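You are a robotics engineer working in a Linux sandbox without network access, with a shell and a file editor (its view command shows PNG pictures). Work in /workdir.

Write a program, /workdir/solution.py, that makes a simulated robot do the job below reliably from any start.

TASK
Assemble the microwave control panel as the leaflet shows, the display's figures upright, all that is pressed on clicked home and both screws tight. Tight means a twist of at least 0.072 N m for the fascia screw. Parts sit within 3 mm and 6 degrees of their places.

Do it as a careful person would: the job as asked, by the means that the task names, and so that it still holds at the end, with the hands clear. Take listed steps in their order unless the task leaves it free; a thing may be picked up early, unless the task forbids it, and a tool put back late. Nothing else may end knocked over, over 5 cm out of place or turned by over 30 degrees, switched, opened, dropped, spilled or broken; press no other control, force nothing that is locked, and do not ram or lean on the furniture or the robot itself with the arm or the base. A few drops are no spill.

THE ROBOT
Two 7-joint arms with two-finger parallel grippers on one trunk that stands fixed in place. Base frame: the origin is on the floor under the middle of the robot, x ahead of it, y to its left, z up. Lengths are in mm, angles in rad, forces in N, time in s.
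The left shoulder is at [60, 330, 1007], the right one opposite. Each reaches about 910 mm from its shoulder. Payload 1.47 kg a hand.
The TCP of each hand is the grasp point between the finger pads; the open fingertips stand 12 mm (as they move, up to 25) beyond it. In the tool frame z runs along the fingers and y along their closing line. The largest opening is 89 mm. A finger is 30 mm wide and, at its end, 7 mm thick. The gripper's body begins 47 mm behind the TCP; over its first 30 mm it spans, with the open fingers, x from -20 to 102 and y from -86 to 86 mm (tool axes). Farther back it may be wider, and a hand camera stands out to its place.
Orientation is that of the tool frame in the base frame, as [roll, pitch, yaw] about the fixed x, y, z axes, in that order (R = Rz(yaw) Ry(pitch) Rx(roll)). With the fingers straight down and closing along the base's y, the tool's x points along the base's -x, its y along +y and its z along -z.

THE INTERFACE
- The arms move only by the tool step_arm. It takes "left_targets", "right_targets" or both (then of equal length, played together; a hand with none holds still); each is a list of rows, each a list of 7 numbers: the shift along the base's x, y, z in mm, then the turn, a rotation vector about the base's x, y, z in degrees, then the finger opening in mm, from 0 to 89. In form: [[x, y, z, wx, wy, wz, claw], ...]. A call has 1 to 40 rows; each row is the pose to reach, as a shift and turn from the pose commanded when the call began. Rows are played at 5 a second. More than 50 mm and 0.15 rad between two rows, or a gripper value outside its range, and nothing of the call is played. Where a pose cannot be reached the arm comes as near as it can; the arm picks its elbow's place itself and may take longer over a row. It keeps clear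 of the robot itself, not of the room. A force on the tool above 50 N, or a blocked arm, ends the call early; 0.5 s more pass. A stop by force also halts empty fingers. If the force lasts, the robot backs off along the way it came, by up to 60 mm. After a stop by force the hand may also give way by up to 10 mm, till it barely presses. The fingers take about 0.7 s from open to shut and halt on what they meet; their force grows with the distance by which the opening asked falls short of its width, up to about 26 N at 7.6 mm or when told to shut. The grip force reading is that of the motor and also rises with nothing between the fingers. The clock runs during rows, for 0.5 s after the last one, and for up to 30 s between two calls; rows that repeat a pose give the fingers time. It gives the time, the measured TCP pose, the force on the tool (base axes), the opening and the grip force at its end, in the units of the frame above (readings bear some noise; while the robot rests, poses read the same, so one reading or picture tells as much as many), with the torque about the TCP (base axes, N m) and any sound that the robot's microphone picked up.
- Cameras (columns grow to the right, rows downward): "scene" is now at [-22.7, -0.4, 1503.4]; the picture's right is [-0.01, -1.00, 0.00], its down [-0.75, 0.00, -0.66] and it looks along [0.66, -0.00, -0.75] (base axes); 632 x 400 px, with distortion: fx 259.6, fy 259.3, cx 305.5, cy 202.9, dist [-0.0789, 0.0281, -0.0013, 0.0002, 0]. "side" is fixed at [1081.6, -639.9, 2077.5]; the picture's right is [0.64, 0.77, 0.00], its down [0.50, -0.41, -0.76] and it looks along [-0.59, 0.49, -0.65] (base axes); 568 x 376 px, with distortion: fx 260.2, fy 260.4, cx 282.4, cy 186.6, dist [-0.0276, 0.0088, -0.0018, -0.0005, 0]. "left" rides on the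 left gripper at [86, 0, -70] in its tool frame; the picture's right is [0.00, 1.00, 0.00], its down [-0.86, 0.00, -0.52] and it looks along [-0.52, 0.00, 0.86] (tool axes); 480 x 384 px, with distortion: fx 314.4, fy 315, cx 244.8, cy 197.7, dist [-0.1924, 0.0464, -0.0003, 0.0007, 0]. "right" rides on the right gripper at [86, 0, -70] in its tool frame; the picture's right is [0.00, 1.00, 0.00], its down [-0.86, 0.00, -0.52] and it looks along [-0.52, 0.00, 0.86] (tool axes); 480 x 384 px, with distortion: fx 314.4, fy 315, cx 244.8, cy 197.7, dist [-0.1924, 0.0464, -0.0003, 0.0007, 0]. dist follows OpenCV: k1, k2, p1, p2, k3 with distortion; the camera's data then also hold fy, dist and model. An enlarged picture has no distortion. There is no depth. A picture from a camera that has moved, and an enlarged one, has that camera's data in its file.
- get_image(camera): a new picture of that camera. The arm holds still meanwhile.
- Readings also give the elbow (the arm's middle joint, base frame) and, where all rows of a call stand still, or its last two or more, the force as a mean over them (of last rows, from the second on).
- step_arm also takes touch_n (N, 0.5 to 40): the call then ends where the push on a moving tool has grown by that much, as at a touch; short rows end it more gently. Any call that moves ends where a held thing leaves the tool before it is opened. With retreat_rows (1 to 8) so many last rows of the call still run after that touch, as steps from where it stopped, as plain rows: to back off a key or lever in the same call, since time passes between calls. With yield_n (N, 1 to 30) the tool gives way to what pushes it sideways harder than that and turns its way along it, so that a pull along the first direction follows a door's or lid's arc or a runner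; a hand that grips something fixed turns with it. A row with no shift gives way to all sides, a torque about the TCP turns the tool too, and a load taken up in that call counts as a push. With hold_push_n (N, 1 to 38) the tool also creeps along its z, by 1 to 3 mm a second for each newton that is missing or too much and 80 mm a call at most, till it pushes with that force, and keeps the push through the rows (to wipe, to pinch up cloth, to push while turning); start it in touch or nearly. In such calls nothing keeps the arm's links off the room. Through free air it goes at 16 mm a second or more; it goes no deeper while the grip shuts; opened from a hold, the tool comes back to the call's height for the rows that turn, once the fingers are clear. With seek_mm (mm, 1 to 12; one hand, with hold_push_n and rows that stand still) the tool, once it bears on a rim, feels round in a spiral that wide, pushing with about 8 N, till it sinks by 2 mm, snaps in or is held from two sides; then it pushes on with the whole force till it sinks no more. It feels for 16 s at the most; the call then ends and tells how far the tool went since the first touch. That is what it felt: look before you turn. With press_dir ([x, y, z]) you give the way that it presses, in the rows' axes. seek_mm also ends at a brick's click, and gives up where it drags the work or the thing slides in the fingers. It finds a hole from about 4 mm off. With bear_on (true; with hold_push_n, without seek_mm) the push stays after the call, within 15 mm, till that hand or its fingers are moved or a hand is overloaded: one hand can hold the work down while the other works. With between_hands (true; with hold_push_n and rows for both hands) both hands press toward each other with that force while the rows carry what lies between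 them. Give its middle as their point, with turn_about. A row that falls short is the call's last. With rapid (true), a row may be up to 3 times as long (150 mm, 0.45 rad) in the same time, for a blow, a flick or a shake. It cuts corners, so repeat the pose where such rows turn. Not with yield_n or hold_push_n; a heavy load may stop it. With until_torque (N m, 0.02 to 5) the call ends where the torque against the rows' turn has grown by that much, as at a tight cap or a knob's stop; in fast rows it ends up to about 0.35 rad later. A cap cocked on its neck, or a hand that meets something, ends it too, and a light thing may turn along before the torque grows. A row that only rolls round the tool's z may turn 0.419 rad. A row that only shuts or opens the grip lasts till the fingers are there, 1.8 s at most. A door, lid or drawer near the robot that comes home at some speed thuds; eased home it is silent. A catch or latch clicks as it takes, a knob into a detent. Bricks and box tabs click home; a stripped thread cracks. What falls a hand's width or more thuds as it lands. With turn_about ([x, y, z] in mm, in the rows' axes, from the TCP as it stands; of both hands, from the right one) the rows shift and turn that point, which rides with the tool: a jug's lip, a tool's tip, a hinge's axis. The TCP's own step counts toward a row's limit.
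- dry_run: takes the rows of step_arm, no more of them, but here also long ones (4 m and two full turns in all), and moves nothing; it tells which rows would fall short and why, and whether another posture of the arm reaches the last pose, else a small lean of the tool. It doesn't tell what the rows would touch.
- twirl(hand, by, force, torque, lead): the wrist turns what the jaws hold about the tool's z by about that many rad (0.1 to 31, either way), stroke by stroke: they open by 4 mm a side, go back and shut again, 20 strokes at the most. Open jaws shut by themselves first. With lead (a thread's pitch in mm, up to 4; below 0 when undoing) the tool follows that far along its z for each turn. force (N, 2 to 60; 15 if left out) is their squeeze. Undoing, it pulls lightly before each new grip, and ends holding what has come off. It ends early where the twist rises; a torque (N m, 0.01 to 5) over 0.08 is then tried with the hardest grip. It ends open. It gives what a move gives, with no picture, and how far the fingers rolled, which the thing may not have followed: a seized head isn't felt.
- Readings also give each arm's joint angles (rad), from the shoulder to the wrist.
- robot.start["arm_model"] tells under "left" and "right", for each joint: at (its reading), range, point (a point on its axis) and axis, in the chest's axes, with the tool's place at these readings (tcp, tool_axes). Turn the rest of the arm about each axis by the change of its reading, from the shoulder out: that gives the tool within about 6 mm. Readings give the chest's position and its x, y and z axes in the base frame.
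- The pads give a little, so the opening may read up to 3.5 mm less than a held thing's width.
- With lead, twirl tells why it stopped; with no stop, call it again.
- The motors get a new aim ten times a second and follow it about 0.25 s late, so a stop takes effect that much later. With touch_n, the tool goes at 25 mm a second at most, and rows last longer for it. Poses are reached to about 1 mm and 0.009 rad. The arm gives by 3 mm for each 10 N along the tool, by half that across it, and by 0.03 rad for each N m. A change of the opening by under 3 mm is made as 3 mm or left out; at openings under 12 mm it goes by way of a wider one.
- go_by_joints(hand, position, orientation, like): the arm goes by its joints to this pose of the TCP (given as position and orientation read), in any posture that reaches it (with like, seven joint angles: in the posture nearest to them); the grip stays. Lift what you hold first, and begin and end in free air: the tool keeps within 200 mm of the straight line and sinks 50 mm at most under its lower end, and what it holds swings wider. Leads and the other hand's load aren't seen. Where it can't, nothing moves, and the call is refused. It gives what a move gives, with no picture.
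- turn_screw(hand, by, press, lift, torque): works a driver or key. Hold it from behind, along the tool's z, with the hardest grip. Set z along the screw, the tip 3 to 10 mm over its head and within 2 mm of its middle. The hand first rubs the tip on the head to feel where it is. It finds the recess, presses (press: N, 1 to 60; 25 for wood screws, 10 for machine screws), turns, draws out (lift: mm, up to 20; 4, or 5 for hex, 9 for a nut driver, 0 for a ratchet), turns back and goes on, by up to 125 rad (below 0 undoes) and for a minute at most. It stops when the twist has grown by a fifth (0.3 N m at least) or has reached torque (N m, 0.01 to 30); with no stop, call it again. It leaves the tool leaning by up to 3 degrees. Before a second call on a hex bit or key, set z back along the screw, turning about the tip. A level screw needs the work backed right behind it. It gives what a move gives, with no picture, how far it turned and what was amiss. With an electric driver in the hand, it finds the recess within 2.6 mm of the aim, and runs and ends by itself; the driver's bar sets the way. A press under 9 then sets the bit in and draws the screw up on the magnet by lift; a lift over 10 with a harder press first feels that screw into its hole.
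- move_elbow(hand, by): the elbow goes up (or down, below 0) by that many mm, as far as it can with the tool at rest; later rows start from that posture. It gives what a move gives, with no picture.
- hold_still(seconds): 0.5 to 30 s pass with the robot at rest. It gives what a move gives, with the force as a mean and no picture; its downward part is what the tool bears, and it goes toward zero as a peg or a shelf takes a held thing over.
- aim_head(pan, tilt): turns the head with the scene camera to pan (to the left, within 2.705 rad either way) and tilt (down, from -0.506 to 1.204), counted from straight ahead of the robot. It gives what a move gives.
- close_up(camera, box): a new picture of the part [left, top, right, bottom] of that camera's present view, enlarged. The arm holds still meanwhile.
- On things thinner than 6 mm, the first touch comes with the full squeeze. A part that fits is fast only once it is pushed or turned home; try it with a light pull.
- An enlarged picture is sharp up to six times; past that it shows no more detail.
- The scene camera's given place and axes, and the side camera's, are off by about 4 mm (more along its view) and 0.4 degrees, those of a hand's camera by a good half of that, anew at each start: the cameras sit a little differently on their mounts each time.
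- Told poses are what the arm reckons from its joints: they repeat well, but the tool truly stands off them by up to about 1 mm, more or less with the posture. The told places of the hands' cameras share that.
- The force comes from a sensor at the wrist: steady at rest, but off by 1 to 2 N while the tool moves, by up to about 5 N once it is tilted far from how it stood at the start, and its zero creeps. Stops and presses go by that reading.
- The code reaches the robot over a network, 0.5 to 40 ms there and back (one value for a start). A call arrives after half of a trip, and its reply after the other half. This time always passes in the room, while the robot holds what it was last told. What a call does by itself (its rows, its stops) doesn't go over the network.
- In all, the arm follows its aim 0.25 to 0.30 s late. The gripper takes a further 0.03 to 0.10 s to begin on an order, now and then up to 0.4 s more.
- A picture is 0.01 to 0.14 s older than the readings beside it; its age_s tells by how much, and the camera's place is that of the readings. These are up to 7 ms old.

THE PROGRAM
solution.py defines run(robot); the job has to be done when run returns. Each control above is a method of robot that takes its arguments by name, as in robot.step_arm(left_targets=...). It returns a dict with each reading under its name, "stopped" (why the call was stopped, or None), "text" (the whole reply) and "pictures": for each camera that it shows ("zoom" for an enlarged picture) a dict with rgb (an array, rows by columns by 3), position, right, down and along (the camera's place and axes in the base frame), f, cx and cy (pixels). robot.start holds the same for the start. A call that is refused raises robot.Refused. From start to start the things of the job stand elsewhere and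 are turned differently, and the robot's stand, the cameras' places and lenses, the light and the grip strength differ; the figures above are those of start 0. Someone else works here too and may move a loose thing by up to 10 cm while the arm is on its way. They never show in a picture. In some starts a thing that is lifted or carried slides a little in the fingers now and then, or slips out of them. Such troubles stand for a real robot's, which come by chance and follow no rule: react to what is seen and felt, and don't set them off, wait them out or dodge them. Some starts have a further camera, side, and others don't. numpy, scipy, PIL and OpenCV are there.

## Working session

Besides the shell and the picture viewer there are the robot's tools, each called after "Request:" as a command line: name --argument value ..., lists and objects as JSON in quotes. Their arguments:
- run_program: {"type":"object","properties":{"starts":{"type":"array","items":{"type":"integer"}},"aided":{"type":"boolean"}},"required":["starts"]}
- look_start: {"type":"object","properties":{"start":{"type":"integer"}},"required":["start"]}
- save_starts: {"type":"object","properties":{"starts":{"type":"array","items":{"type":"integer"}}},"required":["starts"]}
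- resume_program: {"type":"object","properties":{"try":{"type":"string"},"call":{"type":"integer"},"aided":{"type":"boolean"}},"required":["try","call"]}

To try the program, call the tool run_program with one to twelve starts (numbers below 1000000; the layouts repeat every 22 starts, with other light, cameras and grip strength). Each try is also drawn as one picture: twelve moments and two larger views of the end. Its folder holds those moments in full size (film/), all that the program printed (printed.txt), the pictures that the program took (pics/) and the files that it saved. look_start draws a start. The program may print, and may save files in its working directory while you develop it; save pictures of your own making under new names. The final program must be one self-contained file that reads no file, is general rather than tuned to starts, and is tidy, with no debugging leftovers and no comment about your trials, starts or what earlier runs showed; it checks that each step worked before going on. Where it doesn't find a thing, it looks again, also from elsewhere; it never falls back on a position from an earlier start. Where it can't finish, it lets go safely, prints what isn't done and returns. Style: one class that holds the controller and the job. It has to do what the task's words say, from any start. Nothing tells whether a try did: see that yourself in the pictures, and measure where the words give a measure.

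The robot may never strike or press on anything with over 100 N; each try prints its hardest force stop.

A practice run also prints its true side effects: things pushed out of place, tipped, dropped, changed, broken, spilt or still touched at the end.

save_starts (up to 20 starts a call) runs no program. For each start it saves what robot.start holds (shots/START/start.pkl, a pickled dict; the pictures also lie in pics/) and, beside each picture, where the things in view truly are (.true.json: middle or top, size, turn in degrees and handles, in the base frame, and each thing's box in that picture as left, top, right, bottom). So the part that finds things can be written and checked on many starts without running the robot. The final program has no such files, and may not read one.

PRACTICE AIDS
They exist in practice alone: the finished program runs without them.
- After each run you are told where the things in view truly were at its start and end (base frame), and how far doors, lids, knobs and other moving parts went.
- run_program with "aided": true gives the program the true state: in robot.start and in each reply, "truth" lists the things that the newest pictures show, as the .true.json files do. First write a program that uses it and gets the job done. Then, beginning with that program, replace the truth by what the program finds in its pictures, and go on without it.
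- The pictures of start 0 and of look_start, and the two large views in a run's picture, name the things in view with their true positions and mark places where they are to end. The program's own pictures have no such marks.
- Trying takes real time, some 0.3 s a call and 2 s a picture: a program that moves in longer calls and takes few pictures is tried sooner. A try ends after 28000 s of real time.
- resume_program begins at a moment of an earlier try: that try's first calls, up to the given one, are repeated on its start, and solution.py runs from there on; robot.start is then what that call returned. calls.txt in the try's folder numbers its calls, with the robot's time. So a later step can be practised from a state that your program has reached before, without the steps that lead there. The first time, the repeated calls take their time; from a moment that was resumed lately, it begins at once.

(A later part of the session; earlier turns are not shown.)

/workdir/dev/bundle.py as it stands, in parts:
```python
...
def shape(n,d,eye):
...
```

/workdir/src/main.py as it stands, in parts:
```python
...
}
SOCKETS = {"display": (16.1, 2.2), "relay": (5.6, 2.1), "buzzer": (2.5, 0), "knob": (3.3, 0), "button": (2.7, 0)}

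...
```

```bash
cd /workdir; sed -n 800,1200p src/main.py
```

```text
    def release(self, hand):
        self.grip(hand, self.held.pop(hand).span + 6)
        self.rise(hand, 36)

    def lower(self, hand, goal, start=14):
        """Lets the hand down onto the goal till it bears, which it must not do above the start height."""
        over, near = shift(z=self.aim[hand][2, 3] - goal[2, 3]) @ goal, shift(z=start) @ goal
        if self.play({hand: self.way(self.aim[hand], over, 10) + self.way(over, near, 5)}, touch_n=4):
            raise RuntimeError(f"the {hand} hand met something on its way down")
        return self.glide(hand, shift(z=-5) @ goal, 1.5, touch_n=3)

    def set_down(self, hand, place):
        goal = place @ inv(self.held[hand].in_hand)
        self.travel(hand, goal)
        self.glide(hand, shift(z=45) @ goal, 15)
        self.lower(hand, goal)
        self.release(hand)

    @staticmethod
    def free_place(part, y):
        """A pose on the near side of the table with room around it."""
        cost = norm((MAP - (540, y)) * (3, 0.5), axis=2) - 10 * np.minimum(part.room, 40)
        return shift(*MAP[np.unravel_index(cost.argmin(), cost.shape)], TABLE) @ spin(z=-90)

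    def tip(self, part):
        """Takes a fallen part from above and sets it down with the hand leaning far over, onto its next side."""
        half_span, _, half_height = self.halves(part, lie_of(part.pose))
        foot, ways = self.middle(part, part.pose) @ shift(z=-half_height), []

        def leaning(tilt):
            tip = shift(0, 4, 2 + 13 * np.sin(np.radians(tilt))) @ spin(x=tilt)
            return tip @ FINGERS_DOWN @ shift(z=-self.fingertips(2 * half_span))

        for hand, turn, tilt in product(SIDE, EITHER_WAY, (0, 8, 16)):
            tool = foot @ turn @ leaning(tilt)
            if self.reachable(hand, tool):
                ways.append((5 * tilt + abs(self.twist(hand, tool)), hand, inv(part.pose) @ tool))
        if not ways:
            raise RuntimeError(f"no hand reaches the fallen {part.name}")
        _, hand, grip = min(ways, key=lambda way: way[0])
        self.pick(part, SimpleNamespace(hand=hand, grip=grip, span=2 * half_span, turn=UPRIGHT))
        self.set_down(hand, self.free_place(part, 150 * SIDE[hand]) @ leaning(70) @ part.in_hand)

    def fetch(self, name, seat):
        """Picks a part up so that it can be fitted, after standing it up or bringing it nearer if need be."""
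        for _ in range(6):
            part = self.find_screw() if name == "screw" else self.find(new_part(name))
            if lie_of(part.pose) is not UPRIGHT:
                self.tip(part)
            elif plan := self.plan(part, self.panel.pose @ shift(*seat)):
                return self.pick(part, plan)
            elif not part.stands and (plan := self.plan(part, self.free_place(part, 0))):
                self.pick(part, plan)
                self.set_down(plan.hand, self.free_place(part, 0))
            else:
                break
        raise RuntimeError(f"no hand can bring the {name} to its seat")

    def sight(self, hand, hover, spot, radius=50):
        """Measures the panel around a spot on it, on the way to a pose in the panel's frame."""
        self.panel.pose = self.locate(hand, self.panel.shape, self.panel.pose, self.panel.pose @ hover,
                                      carry(self.panel.pose, spot), radius)

    # Handling the fascia between both hands

    def approach_end(self, hand, fascia):
        """Measures an end of the fascia and of its seat, and brings the shut hand down beside the former."""
        side, seat = SIDE[hand], shift(*FASCIA_SEAT)
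        for roll, lean in sorted(product(range(8, 47, 2), (20, 28, 36)), key=lambda pair: pair[0] + 2 * pair[1]):
            grip = (shift(-179 * side, 0, 13) @ spin(x=roll) @ spin(y=-lean * side) @ FINGERS_DOWN
                    @ shift(0, -7 * side, -self.fingertips(0)))
            if all(self.stretch(hand, shift(z=height) @ pose @ grip) < REACH - 12
                   for pose in (fascia.pose, self.panel.pose @ seat) for height in (0, 65)):
                break
        else:
            raise RuntimeError("the fascia is out of reach")
        spot = (-140 * side, 0, 25)
        self.grip(hand, 0)
        self.sight(hand, shift(z=55) @ seat @ grip, spot)
        rest = self.locate(hand, fascia.shape, fascia.pose, shift(z=50) @ fascia.pose @ grip, carry(fascia.pose, spot), 50)
        if self.glide(hand, rest @ grip, 5, touch_n=4):
            raise RuntimeError("a hand met something beside the fascia")
        return SimpleNamespace(grip=grip, spot=spot, rest=rest, seat=self.panel.pose @ seat, free=self.force(hand))

    def haul(self, ends, place, height, step=15):
        """Moves the fascia to a height over its "rest" or its "seat", each hand by its own reckoning."""
        spans = {hand: (self.aim[hand] @ inv(end.grip), shift(z=height) @ getattr(end, place))
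                 for hand, end in ends.items()}
        count = max(len(self.way(*span, step)) for span in spans.values())
        if self.play({hand: [pose @ ends[hand].grip for pose in self.way(*span, step, count)]
                      for hand, span in spans.items()}):
            raise RuntimeError("the hands stopped with the fascia")

    def squeeze(self, ends):
        """The force with which the hands press on the fascia's ends."""
        return np.mean([-SIDE[hand] * (self.force(hand) - end.free) @ (self.aim[hand] @ inv(end.grip))[:3, 0]
                        for hand, end in ends.items()])

    def close_in(self, ends, distance):
        paths = {}
        for hand, end in ends.items():
            grip = shift(distance * SIDE[hand]) @ end.grip
            paths[hand], end.grip = self.way(self.aim[hand], self.aim[hand] @ inv(end.grip) @ grip, 50, 3), grip
        self.play(paths)

    def sink(self, ends, place, start):
        """Lets the fascia down from a height till it bears. Returns the height of its higher end."""
        self.haul(ends, place, start, 6)
        free, level = sum(self.force(hand)[2] for hand in ends), {hand: self.pose(hand)[2, 3] for hand in ends}
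        for height in range(start - 4, -10, -4):
            self.haul(ends, place, height)
            if sum(self.force(hand)[2] for hand in ends) - free > 10:
                break
        return start + max(self.pose(hand)[2, 3] - level[hand] for hand in ends)

    def align_fascia(self, ends, fascia):
        """Measures both ends of the carried fascia, and of the housing under them."""
        for hand, end in ends.items():
            pose = self.aim[hand] @ inv(end.grip)
            view = self.look(hand, carry(pose, end.spot), 62)
            pose, quality = self.match(fascia.shape, pose, [view], 6, 1, (3, 3, 0.4, 0.5, 0.2, 0.5))
            if quality < 0.4:
                raise RuntimeError("the fascia does not sit right between the hands")
            end.grip = inv(pose) @ self.aim[hand]
            view.blockers.append((fascia.shape, pose))
            under = end.seat @ inv(shift(*FASCIA_SEAT))
            under, quality = self.match(self.panel.shape, under, [view], 4, 0, (2, 2, 0, 0, 0, 0.1))
            if quality < 0.25:
                raise RuntimeError("the housing is not where it was seen")
            end.seat = under @ shift(*FASCIA_SEAT)

    # The steps

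    def add(self, name, seat):
        self.panel.shape = self.panel.shape + placed(KINDS[name]["shape"], *seat)
        if name in ("board", "fascia"):
            self.panel.colours += KINDS[name]["colours"]

    def survey(self):
        self.find(self.panel)
        for hand in ("right", "left"):
            self.calibrate(hand)

    def insert(self, seat):
        """Sets a part into its seat or onto its peg, feeling for it if it does not go in at once."""
        name = self.names[seat]
        if not self.held:
            self.fetch(name, seat)
        (hand, part), = self.held.items()
        radius = 200 if name == "board" else 50
        self.sight(hand, shift(*seat[:2], max(64, seat[2] + 25)) @ inv(part.in_hand), seat, radius)
        self.measure_held(hand, carried=True)
        goal, clicks = self.panel.pose @ shift(*seat) @ inv(part.in_hand), self.clicks
        self.lower(hand, goal)
        if name != "board":
            view = self.look(hand, carry(self.panel.pose, seat), 100)
            if self.fit(self.panel.shape, self.panel.pose, [view], (2, 2, 1, 0, 0, 1))[1] < 0.25:
                raise RuntimeError("the panel is no longer under the hand")
        stuck = False
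        for _ in range(4):
            if stuck:
                self.play({hand: [self.aim[hand]] * 2}, hold_push_n=5, seek_mm=3, press_dir=DOWN)
            before = self.pose(hand)[2, 3]
            self.push(hand, part.push)
            after, self.clicked = self.pose(hand)[2, 3], self.clicks > clicks
            aside = norm(change(goal, self.pose(hand))[:2])
            if self.clicked or aside < 8 and -6 < after - goal[2, 3] < part.within:
                break
            stuck = before - after < 2
        else:
            raise RuntimeError(f"the {name} does not go into its seat")
        self.release(hand)
        self.add(name, seat)

    def press_home(self, seat):
        """Presses on the part that was set in last with shut fingers, unless it has clicked already."""
        if self.clicked:
            return
        name, clicks = self.names[seat], self.clicks
        hand, pose = self.plan_press(KINDS[name]["shape"], seat)
        self.park(OTHER[hand])
        self.grip(hand, 0)
        self.sight(hand, shift(z=35) @ pose, seat)
        if not self.lower(hand, self.panel.pose @ pose, 7):
            raise RuntimeError(f"the {name} is not on its seat")
        self.press(hand)
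        self.rise(hand, 20)
        if self.clicks == clicks:
            raise RuntimeError(f"the {name} did not click")

    def fit_fascia(self):
        """Takes the fascia by its ends between both shut hands and lowers it over the housing."""
        fascia = self.find(new_part("fascia"))
        self.park("right")
        ends = {hand: self.approach_end(hand, fascia) for hand in SIDE}
        closed = 0
        while self.squeeze(ends) < 14 and closed < 36:
            self.close_in(ends, 3)
            closed += 3
        for hand, end in ends.items():
            end.grip = inv(end.rest) @ self.aim[hand]
        try:
            if self.squeeze(ends) < 14:
                raise RuntimeError("the hands did not get the fascia")
            self.haul(ends, "rest", 68)
            for _ in range(TRIES):
                self.haul(ends, "seat", 54)
                self.align_fascia(ends, fascia)
                if abs(self.sink(ends, "seat", 32)) < 3:
                    return self.add("fascia", FASCIA_SEAT)
            raise RuntimeError("the fascia does not go over the housing")
        except RuntimeError:
            self.haul(ends, "seat", 56)
            self.haul(ends, "rest", 68)
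            self.sink(ends, "rest", 8)
            raise
        finally:
            self.close_in(ends, -closed)
            for hand in ends:
                self.rise(hand, 50)

    def tighten(self, hand):
        """Runs a screw down between the fingers, then turns it tight under the pressed fingertips."""
        spot = (SCREW_SEATS[hand][0], 0, FASCIA_TOP)
        face = shift(*spot) @ FINGERS_DOWN @ shift(z=-self.fingertips(16))
        self.park(OTHER[hand])
        self.grip(hand, 16)
        self.sight(hand, shift(z=40) @ face, spot)
        self.lower(hand, self.panel.pose @ face, 6)
        centre = self.aim[hand] @ spin(z=self.twist(hand, self.aim[hand]))
        for _ in range(2 * SCREW_TURNS):
            self.roll(hand, centre, -90)
            got = abs(self.grip(hand, 0) - 2 * SHAPES["screw"][0][2]) < 2.5
            self.roll(hand, centre, 90)
            self.grip(hand, 16)
            if not got:
                raise RuntimeError("the fingers did not get the screw's head")
        self.roll(hand, centre, -60)
        self.rise(hand, 12)
        self.grip(hand, 0)
        self.glide(hand, shift(z=-14) @ self.aim[hand], 1.5, touch_n=3)
        resisted = []
        for torque in (TIGHT, TIGHT) + (1.5 * TIGHT,) * 3:
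            path = [self.aim[hand] @ spin(z=max(0, angle)) for angle in range(-7, 31)]
            resisted.append(self.play({hand: path}, hold_push_n=37, press_dir=self.downward(hand), until_torque=torque))
        self.rise(hand, 30)
        if not any(resisted):
            raise RuntimeError("the screw does not get tight")

    def read_legend(self):
        """Learns which button belongs where from the coloured bars on the fascia."""
        spot = (STEMS[2], 11.2, FASCIA_TOP)
        self.park("left")
        self.grip("right", 89)
        focus = carry(self.panel.pose, spot)
        self.swing("right", self.facing("right", focus, 260, spin(y=-36) @ spin(x=180)))
        view = self.look("right", focus, 62)
        pose, quality = self.match(self.panel.shape, self.panel.pose, [view])
        if quality < 0.4:
            raise RuntimeError("the panel is not where it was seen")
        bars = carry(pose, [[(u + along, *spot[1:]) for along in range(-5, 6)] for u in STEMS])
        tones = np.log(self.sample(view.image, self.project(view, view.camera, bars)).mean(1) + 4) @ TONE
        hues = np.array([next(entry[2:] for entry in PALETTE if entry[0] == colour) for colour in BUTTONS])
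        for seat, index in zip(BUTTON_SEATS, linear_sum_assignment(tones[:, 1:] @ hues.T, maximize=True)[1]):
            self.names[seat] = BUTTONS[index] + " button"

    def steps(self):
        """The leaflet's steps in their order, as (what, action, its arguments)."""
        def pressed(what, seat):
            yield f"set {what} on", self.insert, seat
            yield f"click {what} home", self.press_home, seat

        yield "find the housing", self.survey
        yield "lay the board in", self.insert, BOARD_SEAT
        for seat, name in BOARD_PARTS.items():
            yield from pressed(f"a {name}", seat)
        yield "fit the fascia", self.fit_fascia
        for side, seat in SCREW_SEATS.items():
            yield f"set the {side} screw in", self.insert, seat
        for side in SCREW_SEATS:
            yield f"tighten the {side} screw", self.tighten, side
        yield "read the buttons' colours", self.read_legend
        for number, seat in enumerate(BUTTON_SEATS, 1):
            yield from pressed(f"button {number}", seat)
        for number, seat in enumerate(KNOB_SEATS, 1):
            yield from pressed(f"knob {number}", seat)

    def lift_hands(self):
        """Takes the hands up, and notes whether a part has slipped out of them."""
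        for hand in SIDE:
            self.glide(hand, self.overhead(hand, self.aim[hand]), 15)
            if hand in self.held and self.state[hand + "_opening"] < 2:
                self.fallen.add(self.held.pop(hand).name)

    def put_back(self):
        for hand, part in list(self.held.items()):
            self.set_down(hand, part.pose)

    def attempt(self, what, action, *arguments):
        """Tries a step several times, with the panel found anew. Returns whether it worked."""
        for count in range(TRIES):
            try:
                if count:
                    self.lift_hands()
                    if count % 2 == 0:
                        self.put_back()
                    self.find(self.panel)
                action(*arguments)
                return True
            except (RuntimeError, self.robot.Refused) as error:
                print(f"Try {count + 1} to {what} failed: {error}.")
        return False

    def run(self):
        steps = list(self.steps())
        while steps and self.attempt(*steps[0]):
            steps.pop(0)
        for action in (self.lift_hands, self.put_back, lambda: self.park("left"), lambda: self.park("right")):
            try:
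                action()
            except (RuntimeError, self.robot.Refused) as error:
                print(f"While leaving: {error}.")
        print("Not done: " + ", ".join(step[0] for step in steps) + "." if steps else "The panel is assembled.")


def run(robot):
    PanelAssembler(robot).run()
```

```bash
cd /workdir; for s in 67 73; do grep "inspect_small .* lie\|ERR" runs/061_start$s/log.txt | sed 's/inspect_small//; s/  */ /g' | cut -c1-130; echo; done | head -70; cat /tmp/e.py
```

```text
 36 48.9 relay lie 0 q 0.96 [627.4 366.1 748.2] TRUE plug-in relay [628.0 366.0 748.0]@-71.0 tilt 0 z [740.0, 757.0]
 57 81.2 relay lie 1 q 0.96 [534.9 148.1 746.9] TRUE plug-in relay [535.0 150.0 747.0]@-90.0 tilt 90 z [740.0, 754.0]
 78 113.1 relay lie 0 q 0.95 [677.8 282.3 748.2] TRUE plug-in relay [678.0 282.0 748.0]@-82.0 tilt 0 z [740.0, 757.0]
 99 147.3 relay lie 1 q 0.96 [534.9 96.7 746.9] TRUE plug-in relay [538.0 150.0 752.0]@-90.0 tilt 159 z [742.0, 763.0]
 120 179.5 relay lie 0 q 0.96 [535.2 149.0 748.2] TRUE plug-in relay [538.0 150.0 752.0]@-90.0 tilt 159 z [742.0, 763.0]
 122 179.5 knob lie 0 q 0.92 [719.2 332.0 748.2] TRUE panel knob [719.0 332.0 748.0]@-116.0 tilt 0 z [740.0, 757.0]
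 143 212.5 knob lie 0 q 0.88 [773.7 388.5 748.2] TRUE panel knob [774.0 387.0 748.0]@-104.0 tilt 0 z [740.0, 757.0]
 164 244.2 knob lie 0 q 0.74 [555.5 44.7 748.2] TRUE panel knob [719.0 332.0 748.0]@-116.0 tilt 0 z [740.0, 757.0]
 186 278.6 knob lie 1 q 0.62 [602.2 307.6 754.8] TRUE panel knob [719.0 332.0 748.0]@-116.0 tilt 0 z [740.0, 757.0]
 192 287.4 ERR the fingers met something over the knob
 198 293.2 knob lie 1 q 0.62 [601.6 307.3 754.8] TRUE panel knob [719.0 332.0 748.0]@-116.0 tilt 0 z [740.0, 757.0]
 200 293.2 display lie 0 q 0.69 [610.3 299.4 751.3] TRUE display module [610.0 300.0 751.0]@-63.0 tilt 0 z [740.0, 763.0]
 221 325.0 display lie 1 q 0.77 [532.0 43.9 751.9] TRUE display module [610.0 300.0 751.0]@-63.0 tilt 0 z [740.0, 763.0]
 227 334.2 ERR the fingers met something over the display
 233 341.6 display lie 1 q 0.82 [530.7 43.1 751.9] TRUE display module [610.0 300.0 751.0]@-63.0 tilt 0 z [740.0, 763.0]
 239 351.1 ERR the fingers met something over the display
 245 357.0 display lie 1 q 0.70 [531.6 43.9 751.9] TRUE display module [610.0 300.0 751.0]@-63.0 tilt 0 z [740.0, 763.0]
 251 367.2 ERR the fingers met something over the display
 257 375.3 display lie 1 q 0.70 [531.3 44.3 751.9] TRUE display module [610.0 300.0 751.0]@-63.0 tilt 0 z [740.0, 763.0]
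 259 375.3 buzzer lie 0 q 0.96 [601.9 447.4 746.8] TRUE buzzer [603.0 447.0 747.0]@-50.0 tilt 0 z [740.0, 754.0]
 280 407.3 buzzer lie 2 q 0.95 [535.4 307.3 746.9] TRUE buzzer [603.0 447.0 747.0]@-50.0 tilt 0 z [740.0, 754.0]
 302 440.4 buzzer lie 2 q 0.79 [539.8 306.8 746.9] TRUE buzzer [603.0 447.0 747.0]@-50.0 tilt 0 z [740.0, 754.0]
 323 471.5 buzzer lie 2 q 0.75 [537.7 308.0 746.9] TRUE buzzer [603.0 447.0 747.0]@-50.0 tilt 0 z [740.0, 754.0]
 344 502.3 buzzer lie 0 q 0.97 [535.4 306.9 746.8] TRUE buzzer [603.0 447.0 747.0]@-50.0 tilt 0 z [740.0, 754.0]
 349 506.6 green button lie 0 q 0.59 [719.1 -191.7 745.7] TRUE green panel button [719.0 -193.0 746.0]@-88.0 tilt 0 z [740.0, 752.
 370 540.0 green button lie 2 q 0.80 [535.7 -115.3 747.6] TRUE yellow panel button [564.0 -164.0 746.0]@-86.0 tilt 0 z [740.0, 752
 391 571.1 green button lie 1 q 0.48 [760.0 191.0 747.6] TRUE red panel button [707.0 -153.0 746.0]@-95.0 tilt 0 z [740.0, 752.0]
 398 581.5 ERR the fingers met something over the green button
 404 587.9 green button lie 2 q 0.41 [725.4 180.3 747.6] TRUE red panel button [707.0 -153.0 746.0]@-95.0 tilt 0 z [740.0, 752.0]
 405 587.9 green button lie 1 q 0.52 [751.1 194.0 747.6] TRUE red panel button [707.0 -153.0 746.0]@-95.0 tilt 0 z [740.0, 752.0]
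 413 601.2 ERR the fingers did not get the green button
 419 609.2 green button lie 2 q 0.37 [707.8 186.3 747.6] TRUE red panel button [707.0 -153.0 746.0]@-95.0 tilt 0 z [740.0, 752.0]
 420 609.2 green button lie 1 q 0.36 [749.5 -87.9 747.6] TRUE red panel button [707.0 -153.0 746.0]@-95.0 tilt 0 z [740.0, 752.0]
 421 609.2 green button lie 2 q 0.46 [767.7 -69.3 747.6] TRUE red panel button [707.0 -153.0 746.0]@-95.0 tilt 0 z [740.0, 752.0]

 36 47.4 relay lie 0 q 0.97 [664.8 360.6 748.2] TRUE plug-in relay [664.0 361.0 748.0]@-121.0 tilt 0 z [740.0, 757.0]
 57 81.0 relay lie 1 q 0.97 [535.1 220.3 746.9] TRUE plug-in relay [535.0 221.0 747.0]@-90.0 tilt 90 z [740.0, 754.0]
 78 113.7 relay lie 0 q 0.96 [534.7 221.4 748.2] TRUE plug-in relay [535.0 222.0 748.0]@-90.0 tilt 180 z [740.0, 757.0]
 99 146.5 relay lie 1 q 0.96 [533.8 221.5 746.9] TRUE plug-in relay [534.0 222.0 747.0]@-90.0 tilt 90 z [740.0, 754.0]
 120 179.2 relay lie 0 q 0.96 [534.6 221.2 748.2] TRUE plug-in relay [534.0 222.0 748.0]@-90.0 tilt 0 z [740.0, 757.0]
 122 179.2 knob lie 0 q 0.86 [734.5 269.9 748.2] TRUE panel knob [734.0 270.0 748.0]@-61.0 tilt 0 z [740.0, 757.0]
 143 212.2 knob lie 0 q 0.82 [763.5 343.9 748.2] TRUE panel knob [763.0 343.0 748.0]@-103.0 tilt 0 z [740.0, 757.0]
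 164 243.4 knob lie 2 q 0.49 [581.0 272.9 754.8] TRUE panel knob [525.0 348.0 755.0]@-91.0 tilt 90 z [737.0, 773.0]
 172 254.7 ERR the fingers did not get the knob
 178 260.9 knob lie 2 q 0.54 [525.0 348.2 754.8] TRUE panel knob [525.0 348.0 755.0]@-91.0 tilt 90 z [737.0, 773.0]
 199 291.7 knob lie 0 q 0.60 [523.2 346.6 748.2] TRUE panel knob [524.0 348.0 748.0]@-79.0 tilt 180 z [740.0, 757.0]
 201 291.7 display lie 0 q 0.69 [573.6 290.0 751.3] TRUE display module [574.0 291.0 751.0]@-70.0 tilt 0 z [740.0, 763.0]
 222 322.4 display lie 1 q 0.98 [530.9 271.0 751.9] TRUE display module [531.0 272.0 752.0]@-91.0 tilt 90 z [740.0, 764.0]
 228 331.4 ERR the fingers met something over the display
 234 337.2 display lie 0 q 0.13 [530.5 270.6 751.3] TRUE display module [531.0 272.0 752.0]@-91.0 tilt 90 z [740.0, 764.0]
 235 337.2 display lie 0 q 0.40 [819.6 -83.9 751.3] TRUE display module [531.0 272.0 752.0]@-91.0 tilt 90 z [740.0, 764.0]
 236 337.2 display lie 0 q 0.38 [811.3 238.7 751.3] TRUE display module [531.0 272.0 752.0]@-91.0 tilt 90 z [740.0, 764.0]
 239 341.2 display lie 1 q 0.86 [530.1 271.8 751.9] TRUE display module [531.0 272.0 752.0]@-91.0 tilt 90 z [740.0, 764.0]
 245 352.8 ERR the fingers met something over the display
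 251 358.4 display lie 0 q 0.13 [531.1 270.6 751.3] TRUE display module [531.0 272.0 752.0]@-91.0 tilt 90 z [740.0, 764.0]
 252 358.4 display lie 0 q 0.37 [812.5 238.8 751.3] TRUE display module [531.0 272.0 752.0]@-91.0 tilt 90 z [740.0, 764.0]
 253 358.4 display lie 1 q 0.39 [820.2 -83.9 751.9] TRUE display module [531.0 272.0 752.0]@-91.0 tilt 90 z [740.0, 764.0]
 256 361.9 display lie 1 q 0.87 [528.9 271.4 751.9] TRUE display module [531.0 272.0 752.0]@-91.0 tilt 90 z [740.0, 764.0]
 262 372.0 ERR the fingers met something over the display
 268 377.8 display lie 1 q 0.98 [530.7 270.7 751.9] TRUE display module [531.0 272.0 752.0]@-91.0 tilt 90 z [740.0, 764.0]
 270 377.8 buzzer lie 0 q 0.95 [784.0 391.2 746.8] TRUE buzzer [784.0 391.0 747.0]@-123.0 tilt 0 z [740.0, 754.0]
 291 411.4 buzzer lie 2 q 0.75 [538.7 397.4 746.9] TRUE buzzer [539.0 398.0 747.0]@-90.0 tilt 90 z [737.0, 757.0]
 312 441.6 buzzer lie 3 q 0.73 [534.5 399.3 746.8] TRUE buzzer [535.0 399.0 747.0]@-53.0 tilt 180 z [740.0, 754.0]
 333 473.5 buzzer lie 2 q 0.82 [549.6 -66.8 746.9] TRUE buzzer [549.0 -69.0 747.0]@-90.0 tilt 90 z [737.0, 757.0]
 355 507.8 buzzer lie 0 q 0.92 [541.3 -69.4 746.8] TRUE buzzer [540.0 -68.0 747.0]@-123.0 tilt 0 z [740.0, 754.0]
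 360 512.7 green button lie 0 q 0.75 [596.4 -259.8 745.7] TRUE green panel button [596.0 -260.0 746.0]@-69.0 tilt 0 z [740.0, 752.
 381 544.9 green button lie 2 q 0.87 [536.2 -151.0 747.6] TRUE green panel button [537.0 -151.0 748.0]@-89.0 tilt 90 z [738.0, 757
 402 576.5 green button lie 2 q 0.30 [750.6 -70.9 747.6] TRUE red panel button [702.0 -210.0 746.0]@-103.0 tilt 0 z [740.0, 752.0]
 403 576.5 green button lie 1 q 0.45 [718.4 -74.8 747.6] TRUE red panel button [702.0 -210.0 746.0]@-103.0 tilt 0 z [740.0, 752.0]
 404 576.5 green button lie 2 q 0.40 [724.3 80.8 747.6] TRUE red panel button [702.0 -210.0 746.0]@-103.0 tilt 0 z [740.0, 752.0]

def run(robot):
    s = Dev(robot); s.survey()
    for name in NAMES:
        s.fallen.add(name)
        for i in range(N):
            try:
                part = s.find(new_part(name)); s.tip(part)
            except (RuntimeError, robot.Refused) as e:
                s.log('ERR', e); s.lift_hands(); s.put_back()
        try: s.find(new_part(name))
        except RuntimeError as e: s.log('ERR', e)
NAMES = ['relay', 'knob', 'display', 'buzzer', 'green button']; N = 4
```

```bash
cd /workdir; cat dev/mm.py; awk '$1==78 || $1==199 || ($1>=222 && $1<=229)' runs/061_start73/log.txt | cut -c1-170 | head -50
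```

```text
import sys,cv2,numpy as np
d=sys.argv[1]; sc=float(sys.argv[2]); ims=[]
for n in sys.argv[3:]:
    im=cv2.imread(f'/workdir/runs/{d}/m{int(n):03d}.jpg' if n.isdigit() else f'/workdir/runs/{d}/{n}')
    im=cv2.resize(im,None,fx=sc,fy=sc,interpolation=cv2.INTER_AREA); cv2.putText(im,n,(4,16),0,0.6,(0,255,255),2); ims.append(im)
rows=[[]]; W=1450
for im in ims:
    if sum(i.shape[1] for i in rows[-1])+im.shape[1]>W and rows[-1]: rows.append([])
    rows[-1].append(im)
W=max(sum(i.shape[1] for i in r) for r in rows); M=np.zeros((sum(max(i.shape[0] for i in r) for r in rows),W,3),np.uint8); y=0
for r in rows:
    x=0
    for i in r: M[y:y+i.shape[0],x:x+i.shape[1]]=i; x+=i.shape[1]
    y+=max(i.shape[0] for i in r)
cv2.imwrite('/tmp/m.png',M)
  78  113.7     m028 inspect_small q=0.96 [534.7 221.4 740.0]@-89.8 d [0.7 -0.6 0.0 0.0 0.0 0.2]
  78  113.7     m029 inspect_small q=0.67 [537.7 224.4 740.0]@0.4 d [3.7 2.4 0.0 0.0 0.0 0.4]
  78  113.7     m030 inspect_small q=0.58 [544.3 220.9 746.9]@-89.7 d [2.1 -1.1 0.0 -0.0 -0.0 0.3]
  78  113.7     m031 inspect_small q=0.43 [537.7 230.8 746.9]@0.3 d [3.7 0.5 0.0 -0.0 0.0 0.3]
  78  113.7     m032 inspect_small q=0.56 [544.3 224.5 749.9]@-44.6 d [2.1 2.5 0.0 0.0 0.0 0.4]
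  78  113.7     m033 inspect_small q=0.73 [534.7 228.5 749.9]@45.2 d [0.7 -1.7 0.0 -0.0 0.0 0.2]
  78  113.7     m034 inspect_small q=0.00 [534.7 221.4 756.5]@-89.8 d [0.0 -0.0 0.0 0.0 0.0 0.0]
  78  113.7   inspect_small relay lie 0 q 0.96 [534.7 221.4 748.2] TRUE plug-in relay [535.0 222.0 748.0]@-90.0 tilt 180 z [740.0, 757.0]
  78  113.7   find relay [534.7 221.4 740.0]@-89.8 TRUE plug-in relay [535.0 222.0 748.0]@-90.0 tilt 180 z [740.0, 757.0]
 199  291.7     m097 inspect_small q=0.60 [523.2 346.6 740.0]@-90.0 d [-0.8 -1.4 0.0 0.0 0.0 0.0]
 199  291.7     m098 inspect_small q=0.55 [523.2 346.7 740.0]@0.0 d [-0.8 -1.3 0.0 0.0 0.0 0.0]
 199  291.7     m099 inspect_small q=0.46 [524.6 347.9 754.8]@-52.9 d [-7.6 -0.1 0.0 -0.0 -0.0 37.1]
 199  291.7     m100 inspect_small q=0.29 [525.4 346.8 754.8]@-53.0 d [1.4 -9.4 0.0 0.0 -0.0 -53.0]
 199  291.7     m101 inspect_small q=0.44 [524.6 348.0 754.8]@-8.1 d [-7.6 -0.0 0.0 -0.0 0.0 36.9]
 199  291.7     m102 inspect_small q=0.28 [525.4 346.8 754.8]@-8.2 d [1.4 -9.4 0.0 -0.0 -0.0 -53.2]
 199  291.7     m103 inspect_small q=0.50 [523.2 346.2 756.4]@-90.0 d [-0.0 -0.4 0.0 0.0 0.0 0.0]
 199  291.7   inspect_small knob lie 0 q 0.60 [523.2 346.6 748.2] TRUE panel knob [524.0 348.0 748.0]@-79.0 tilt 180 z [740.0, 757.0]
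 199  291.7   find knob [523.2 346.6 740.0]@-90.0 TRUE panel knob [524.0 348.0 748.0]@-79.0 tilt 180 z [740.0, 757.0]
 222  322.4     m112 inspect_small q=0.95 [531.2 270.9 740.0]@-90.6 d [-0.8 -1.1 0.0 0.0 0.0 -0.6]
 222  322.4     m113 inspect_small q=0.98 [542.2 270.9 751.9]@-90.6 d [-1.1 -1.1 0.0 0.0 -0.0 -0.6]
 222  322.4     m114 inspect_small q=0.34 [542.6 260.3 767.9]@-45.6 d [-0.7 -11.7 0.0 -0.0 0.0 -0.6]
 222  322.4   inspect_small display lie 1 q 0.98 [530.9 271.0 751.9] TRUE display module [531.0 272.0 752.0]@-91.0 tilt 90 z [740.0, 764.0]
 222  322.4   find display [542.2 270.9 751.9]@-90.6 TRUE display module [531.0 272.0 752.0]@-91.0 tilt 90 z [740.0, 764.0]
 227  328.8     m115 locate q=0.87 [542.3 271.9 752.6]@-90.4 d [0.1 1.0 0.7 -0.0 0.0 0.2]
 227  328.8     m116 locate q=0.86 [542.3 271.9 752.6]@-90.4 d [0.1 1.0 3.2 -0.0 0.0 0.2]
 227  328.8     m117 locate q=0.87 [542.3 271.9 752.6]@-90.4 d [0.1 1.0 -1.8 -0.0 0.0 0.2]
 228  331.4   FAIL tip RuntimeError('the fingers met something over the display')
 228  331.4 ERR the fingers met something over the display
```

```bash
cd /workdir; python3 dev/mm.py 061_start73 0.7 34 103 113 115 112 247
```

```text
(no output)
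```

View /tmp/m.png

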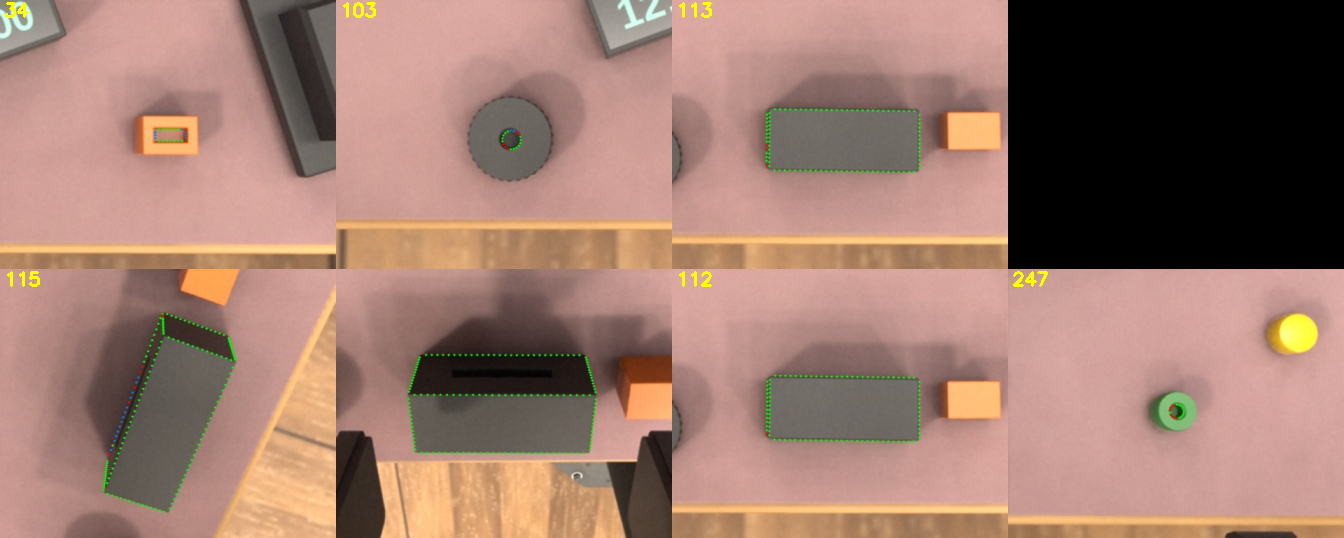

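```bash
cd /workdir; ls runs/061_start73/pics | sed -n '1,6p'; ls runs/061_start73/pics | grep -E "^(078|199|408|312|227)"; sed -n 1,200p dev/debug.py | cut -c1-200
```

```text
000_left.json
000_left.png
000_right.json
000_right.png
000_scene.json
000_scene.png
199_zoom.json
199_zoom.png
312_zoom.json
312_zoom.png
408_zoom.json
408_zoom.png


import pickle, traceback, time as _time
np.set_printoptions(precision=2, suppress=True, linewidth=200)
def _f(v): return '[' + ' '.join(f'{x:.1f}' for x in np.ravel(v)) + ']'
def _p(T): return f'{_f(T[:3, 3])}@{np.degrees(np.arctan2(T[1, 0], T[0, 0])):.1f}'
class Dev(PanelAssembler):
    def __init__(s, robot):
        s.file = open('log.txt', 'w'); s.n = 0; s.calls = CALLS0; s.depth = 0; s.truth = []; s.t0 = _time.time()
        super().__init__(robot)
    def log(s, *a): print(f"{s.calls:4d} {s.state['t']:6.1f}", *a, file=s.file, flush=True)
    def call(s, control, **k):
        r = super().call(control, **k)
        s.calls += 1
        if r.get('truth'): s.truth = r['truth']
        if k.get('hold_push_n', 0) > 5: s.log('      hold', k['hold_push_n'], _f(s.force('left' if 'left_targets' in k else 'right')))
        if k.get('until_torque'):
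            h = 'left' if 'left_targets' in k else 'right'
            if 'hold_push_n' in k or r.get('stopped'): s.look(h, carry(s.pose(h), (0, 0, 25)), 14)
            s.log('      turn', k['until_torque'], bool(r.get('stopped')), _f(s.force(h)), _near(s, 'screw', s.pose(h))[18:], r.get('stopped'))
        if r.get('heard'): s.log('      HEARD', r['heard'])
        if r.get('stopped') and 'changed by as much' not in r['stopped'] and not k.get('until_torque'): s.log('      STOP', control, r['stopped'][:200])
        if control == 'twirl': h = k['hand']; s.look(h, carry(s.pose(h), (0, 0, 25)), 14); s.log('      twirl', round(k['by'], 1), k.get('lead'), r.get('fingers rolled'), r.get('strokes'), bool(r.get(
        return r
    def overlay(s, view, shape, pose):
        cam, P, N, g, c = s.edges(view, shape, pose, 0.7); im = np.clip(view.image[:, :, ::-1] * 1.3, 0, 255).astype(np.uint8).copy()
        for q, gi, ci in zip(s.project(view, cam, P), g, c): cv2.circle(im, tuple((q * 16).astype(int)), 16, (0, 255, 0) if abs(gi) < .35 and ci > .5 else (0, 0, 255) if ci > .5 else (255, 128, 0), -1
        return im
    def fit(s, shape, pose, views, *a, **k):
        if traceback.extract_stack()[-2].name == 'match': return super().fit(shape, pose, views, *a, **k)
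        if 'pivot' in k and len(views) == 1 and a and a[0][3]:
            r = super().fit(shape, pose, views, *a, **k); s.fits = getattr(s, 'fits', []) + [(r[1], len(getattr(s, 'fits', [])), r[0], shape, pose, views)]; return r
        return s.match(shape, pose, views, *a, fn=PanelAssembler.fit, **k)
    def match(s, shape, pose, views, *a, fn=PanelAssembler.match, **k):
        p, q = fn(s, shape, pose, views, *a, **k); s.n += 1
        who = [f.name for f in traceback.extract_stack() if f.name[0] != '<' and f.name not in ('fit', 'match', 'best')][-1]
        s.log(f'    m{s.n:03d} {who} q={q:.2f}', _p(p), 'd', _f(change(pose, p)))
        cv2.imwrite(f'm{s.n:03d}.jpg', np.hstack([s.overlay(v, shape, p) for v in views[:3]]))
        if KEEP: pickle.dump((shape, pose, [SimpleNamespace(**{**vars(v), 'image': v.image.astype(np.float16)}) for v in views], a, k, s.truth), open(f'm{s.n:03d}.pkl', 'wb'))
        return p, q
    def checkpoint(s, tag):
        pickle.dump({k: v for k, v in vars(s).items() if k not in ('robot', 'file', 'state') and not callable(v)} | {'model': s.robot.start['arm_model']}, open(f'cp{s.calls}.pkl', 'wb')); s.log('CHECK
def _wrap(name, show):
    def f(s, *a, **k):
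        try: r = getattr(PanelAssembler, name)(s, *a, **k)
        except Exception as e:
            if name == 'measure_held': _fits(s)
            s.log('  FAIL', name, repr(e)[:200]); raise
        t = show(s, r, *a)
        if t is not None: s.log(' ', name, t)
        return r
    if hasattr(PanelAssembler, name): setattr(Dev, name, f)
def _tilt(T): return np.degrees(np.arccos(np.clip(-T[2, 2], -1, 1)))
def _truth(s, name):
    key = {'board': 'circuit board', 'block': 'block'}.get(name, name.split()[-1])
    return [t for t in s.truth if key in t['name']]
def _near(s, name, T):
    ts = _truth(s, name)
    if not ts: return ''
    t = min(ts, key=lambda t: norm(np.array(t['centre'][:2]) - T[:2, 3]))
    return f"TRUE {t['name']} {_f(t['centre'])}@{t['yaw']} tilt {t.get('tilt')} z {t.get('foot_top_z')}"
def _fits(s):
    fits, s.fits = s.fits, []; q, i, p, shape, _, views = max(fits, key=lambda f: (f[0], -f[1])); s.n += 1
    s.log(f'    m{s.n:03d} measure_held q={q:.2f}', _p(p), 'd', _f(change(fits[0][4], p)), [round(f[0], 2) for f in fits])
    cv2.imwrite(f'm{s.n:03d}.jpg', s.overlay(views[0], shape, p))
def _held(s, r, h, *a):
    _fits(s)
    p = s.held[h]; T = s.pose(h) @ p.in_hand
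    return f'{_p(T)} tilt {np.degrees(np.arccos(min(1, T[2, 2]))):.1f} {_near(s, p.name, T)}'
_wrap('calibrate', lambda s, r, h: f'{h} {s.lens[h] * [1, 1, 1, 1, 1, 1, 100]} {_p(s.panel.pose)}')
_wrap('find', lambda s, r, *a: f'{r.name} {_p(r.pose)} {_near(s, r.name, r.pose)}')
_wrap('tip', lambda s, r, p: 'done')
_wrap('inspect_small', lambda s, r, h, p, g: f'{p.name} lie {[i for i, l in enumerate(LIES) if l is lie_of(r[0])][0]} q {r[1]:.2f} {_f(s.middle(p, r[0])[:3, 3])} {_near(s, p.name, r[0])}' if p.name in
_wrap('legibility', lambda s, r, *a: f'{r:.2f}')
_wrap('read_legend', lambda s, r, *a: [s.names[x].split()[0] for x in BUTTON_SEATS])
_wrap('press', lambda s, r, h: f'0 err {_f(change(s.goal, s.pose(h)))}')
_wrap('measure_held', _held)
_wrap('plan', lambda s, r, part, goal, *a: f'{r.hand} tilt {_tilt(r.grip):.0f} grip {_p(r.grip)} twist {s.twist(r.hand, part.pose @ r.turn @ r.grip):.0f}/{s.twist(r.hand, goal @ r.grip):.0f}' if r els
def _lower(s, r, h, goal, *a):
    s.goal = goal; return f'err {_f(change(goal, s.pose(h)))} F {_f(s.force(h))}'
_wrap('lower', _lower)
_wrap('plan_press', lambda s, r, *a: f'{r[0]} tilt {_tilt(r[1]):.0f} {_p(r[1])}')
_wrap('push', lambda s, r, h, f, *a: f'{f} err {_f(change(s.goal, s.pose(h)))} F {_f(s.force(h))}')
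_wrap('grip', lambda s, r, h, o: f"{r} {s.state[h + '_grip_force']}" if o == 0 else None)
_wrap('close_in', lambda s, r, e, d: f'{d:.1f} -> {s.squeeze(e):.1f}')
_wrap('haul', lambda s, r, e, p, h, *a: f"{p} {h} sq {s.squeeze(e):.1f} L {_f(s.force('left'))} R {_f(s.force('right'))}")
_wrap('sink', lambda s, r, *a: r)
_wrap('approach_end', lambda s, r, h, f: f'{h} tilt {_tilt(r.grip):.0f} rest {_p(r.rest)} seat {_p(r.seat)}')
def _attempt(s, what, action, *a):
    s.step += 1
    if s.step <= s.skip: return True
    if s.step > STOP: raise SystemExit
    s.log('STEP', s.step, what); r = PanelAssembler.attempt(s, what, action, *a); s.checkpoint(f'real {_time.time() - s.t0:.0f}'); return r
Dev.attempt = _attempt; Dev.step = 0; Dev.skip = 0
def restore(robot, path):
    c = pickle.load(open('/workdir/runs/' + path + '.pkl', 'rb')); robot.start['pictures'] = c['optics']; robot.start.setdefault('arm_model', c.get('model'))
    d = Dev(robot); vars(d).update(c); d.clicked = not c['loose'] if 'loose' in c else c['clicked']; d.t0 = _time.time(); d.skip = d.step; d.step = 0; return d
KEEP = False; CALLS0 = 0; STOP = 99; RESUME = None
def run(robot):
    try: (restore(robot, RESUME) if RESUME else Dev(robot)).run()
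    except SystemExit: pass
    except RuntimeError as e: print('GAVE UP', e)
```

```bash
cd /workdir; python3 -c "
import cv2,numpy as np
o=[]
for n,(x,y) in ((34,(240,192)),(103,(248,199)),(247,(236,204)),(180,(240,192))):
    im=cv2.imread(f'runs/061_start73/m{n:03d}.jpg'); c=im[y-70:y+70,x-70:x+70]; o.append(cv2.resize(c,None,fx=2.5,fy=2.5,interpolation=cv2.INTER_CUBIC))
cv2.imwrite('/tmp/m.png',np.hstack(o))"
```

```text
(no output)
```

View /tmp/m.png

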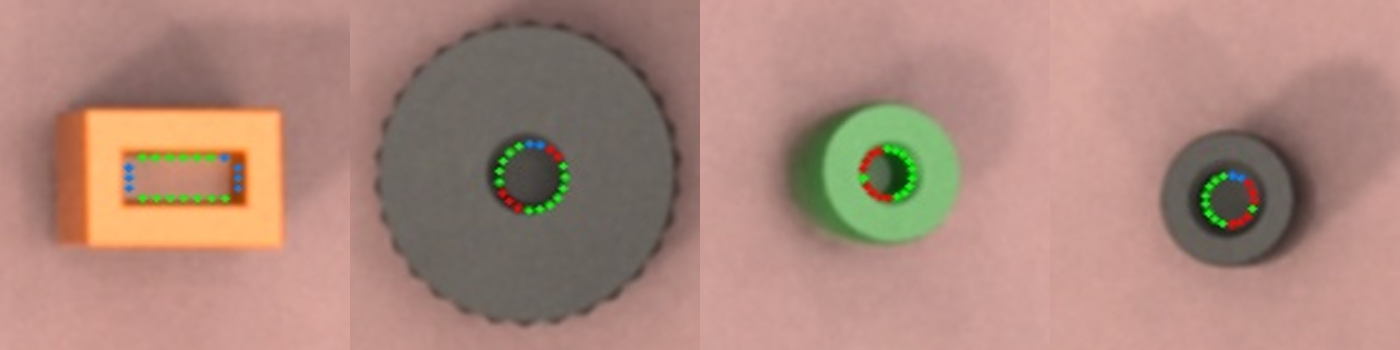

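```bash
cd /workdir; python3 - <<'E'
p='src/main.py'; s=open(p).read()
s=s.replace('SOCKETS = {"display": (16.1, 2.2), "relay": (5.6, 2.1), "buzzer": (2.5, 0), "knob": (3.3, 0), "button": (2.7, 0)}','SOCKETS = {"display": (16.9, 3), "relay": (6.4, 2.9), "buzzer": (3.4, 0), "knob": (4.1, 0), "button": (3.4, 0)}')
s=s.replace('- 10 * np.minimum(part.room, 40)','- 10 * np.minimum(part.room, 32 + min(30, part.shape[0][2]))')
open(p,'w').write(s)
E
for f in runs/*/log.txt; do awk -v f=$f '/ STEP /{step=$0} /left the tool/{sub(/runs\//,"",f); sub(/\/log.txt/,"",f); split(step,a," "); printf "%s call %s t %s | %s %s %s %s %s %s\n", f,$1,$2,a[4],a[5],a[6],a[7],a[8],a[9]}' $f; done; ls -d runs/*/ | wc -l; grep -l "set the right screw" runs/*/log.txt | wc -l
```

```text
052_start22 call 48 t 65.1 | 2 lay the board in 
059_start67 call 529 t 806.1 | 21 set button 3 on 
059_start74 call 47 t 62.9 | 2 lay the board in 
059_start76 call 47 t 63.9 | 2 lay the board in 
059_start76 call 122 t 156.1 | 5 set a buzzer on 
059_start76 call 210 t 270.2 | 9 set a relay on 
114
27
```

```bash
cd /workdir; for x in "059_start67 529" "059_start76 122" "059_start76 210" "059_start74 47"; do set -- $x; echo "== $1"; awk -v c=$2 '$1>=c-3 && $1<=c' runs/$1/log.txt | grep -v "  m[0-9]* locate" | cut -c1-260; awk -v c=$2 '$1+0>=c-1 && $1+0<=c' runs/$1/calls.txt | cut -c1-120; done
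```

```text
== 059_start67
 526  803.8   grip 15.6 28.0
 527  803.8     m086 measure_held q=0.93 [601.1 -271.7 740.6]@-165.0 d [-0.3 0.2 -0.1 -0.0 -1.3 -0.0] [0.93]
 527  803.8   measure_held [601.1 -271.7 740.6]@-165.0 tilt 1.3 TRUE white panel button [602.0 -272.0 747.0]@-87.0 tilt 0 z [741.0, 753.0]
 529  806.1       STOP step_arm stopped in row 3 (right hand): the held thing left the tool; the commanded pose is now the measured one
528 805.0 s step_arm
529 806.1 s step_arm
== 059_start76
 119  152.2     m033 measure_held q=0.92 [612.9 408.9 740.9]@-90.1 d [-0.5 0.1 -0.1 0.1 -0.6 -0.1] [0.92]
 119  152.2   measure_held [612.9 408.9 740.9]@-90.1 tilt 0.6 TRUE buzzer [614.0 408.0 748.0]@-100.0 tilt 1 z [740.0, 755.0]
 122  156.1       STOP go_by_joints stopped (left hand): the held thing left the tool; the commanded pose is now the measured one
121 154.7 s step_arm
122 156.1 s go_by_joints
== 059_start76
 207  267.1     m053 measure_held q=0.95 [715.3 359.4 741.5]@-60.8 d [0.1 0.0 0.2 0.6 -1.1 -0.1] [0.95]
 207  267.1   measure_held [715.3 359.4 741.5]@-60.8 tilt 1.2 TRUE plug-in relay [715.0 359.0 749.0]@-61.0 tilt 1 z [740.0, 757.0]
 209  269.6       HEARD thud
 210  270.2       STOP go_by_joints stopped (left hand): the held thing left the tool; the commanded pose is now the measured one
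209 269.6 s step_arm
210 270.2 s go_by_joints
== 059_start74
  45   61.4   grip 26.0 28.0
  46   61.4     m012 measure_held q=0.67 [737.4 36.5 750.3]@-87.6 d [-0.3 0.1 0.4 -0.3 0.1 0.2] [0.67]
  46   61.4   measure_held [737.4 36.5 750.3]@-87.6 tilt 0.3 TRUE panel circuit board [737.0 35.0 768.0]@-88.0 tilt 0 z [750.0, 785.0]
  47   62.9       STOP step_arm stopped in row 3 (left hand): the held thing left the tool; the commanded pose is now the measured one
46 61.4 s close_up
47 62.9 s step_arm
```

```bash
cd /workdir; cat dev/b.sh dev/build.sh dev/sm.sh | cut -c1-220; dev/b.sh ""
```

```text
#!/bin/bash
# usage: dev/b.sh "python statements"
echo -e "$1" > /tmp/x.py; /workdir/dev/build.sh /tmp/x.py
#!/bin/bash
cd /workdir; cat src/main.py dev/debug.py "$@" > solution.py; python3 -c "import ast;ast.parse(open('solution.py').read())"
#!/bin/bash
# short summary of a run's log
for d in "$@"; do echo "== $d $(tail -1 $d/log.txt | cut -c1-60)"
python3 - $d <<'PY'
import sys,re
out=[]
out=["resumed:"]
for l in open(sys.argv[1]+"/log.txt"):
    t=l[12:].strip()
    if t.startswith('STEP'):
        w=t.split()
        if w[2]=='click': out[-1]+=' |top'
        else: out.append(l[:4]+' '+' '.join(x for x in w[2:] if x not in('the','set','on','in','a'))+':')
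    elif not out: continue
    elif t.startswith('plan'): out[-1]+=' '+(t.split()[1][0]+t.split()[3] if 'NONE' not in t else 'NOPLAN')
    elif t.startswith('lower'): out[-1]+=' t'+t.split()[4]
    elif t.startswith('hold') and '|top' in out[-1]: out[-1]+=' h'+t.split()[1]
    elif t.startswith('push') or t.startswith('press'): out[-1]+=' p'+t.split()[5]
    elif t.startswith('HEARD'): out[-1]+=' '+t.split()[1].upper()
    elif t.startswith('STOP'): out[-1]+=' SEEK' if 'it sank' in t else ' STOP('+t[5:90]+')'
    elif t.startswith('FAIL'): out[-1]+=' FAIL('+t[5:90].replace('RuntimeError','')+')'
    elif t.startswith('sink'): out[-1]+=' sink %.1f'%float(t.split()[1])
    elif t.startswith('twirl'): w=t.split(); m=re.search(r'@(\S+) tilt',t); out[-1]+=f' {float(w[3]):.0f}/{w[4]}{"!" if w[5]=="True" else ""}@{m and m.group(1)[:-2]}'
    elif t.startswith('turn'): w=t.split(); m=re.search(r'@(\S+) tilt',t); out[-1]+=(f' {w[1][1:]}{"!" if w[2]=="True" else ""}@{m.group(1)[:-2]}' if m else '.')
    elif t.startswith('legib'): out[-1]+=' ink'+t.split()[1][:4]
    elif t.startswith('read_legend'): out[-1]+=' '+''.join(x[1] for x in t[13:].split())
    elif re.match(r'm\d+ (locate|measure_held|align_fascia|find|find_screw|read_legend|insert) ',t):
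        q=float(t.split()[2][2:]); out[-1]+=f' {t.split()[1][0]}{q:.2f}'.replace('0.','.')
        if 'measure_held' in t:
            dz=float(t.split(' d [')[1].split()[2])
            if abs(dz)>1.2: out[-1]+=f'(dz{dz})'
    elif t.startswith('grip') and float(t.split()[1])>20 and 'board' in out[-1]: out[-1]+=' G'+t.split()[2]
    elif t.startswith('measure_held'):
        m=re.search(r'TRUE.* tilt (\d+)',t)
        if m and int(m.group(1))>2: out[-1]+=f' TILT{m.group(1)}'
print('\n'.join(o[:-5] if o.endswith(' |top') else o for o in out))
PY
done
```

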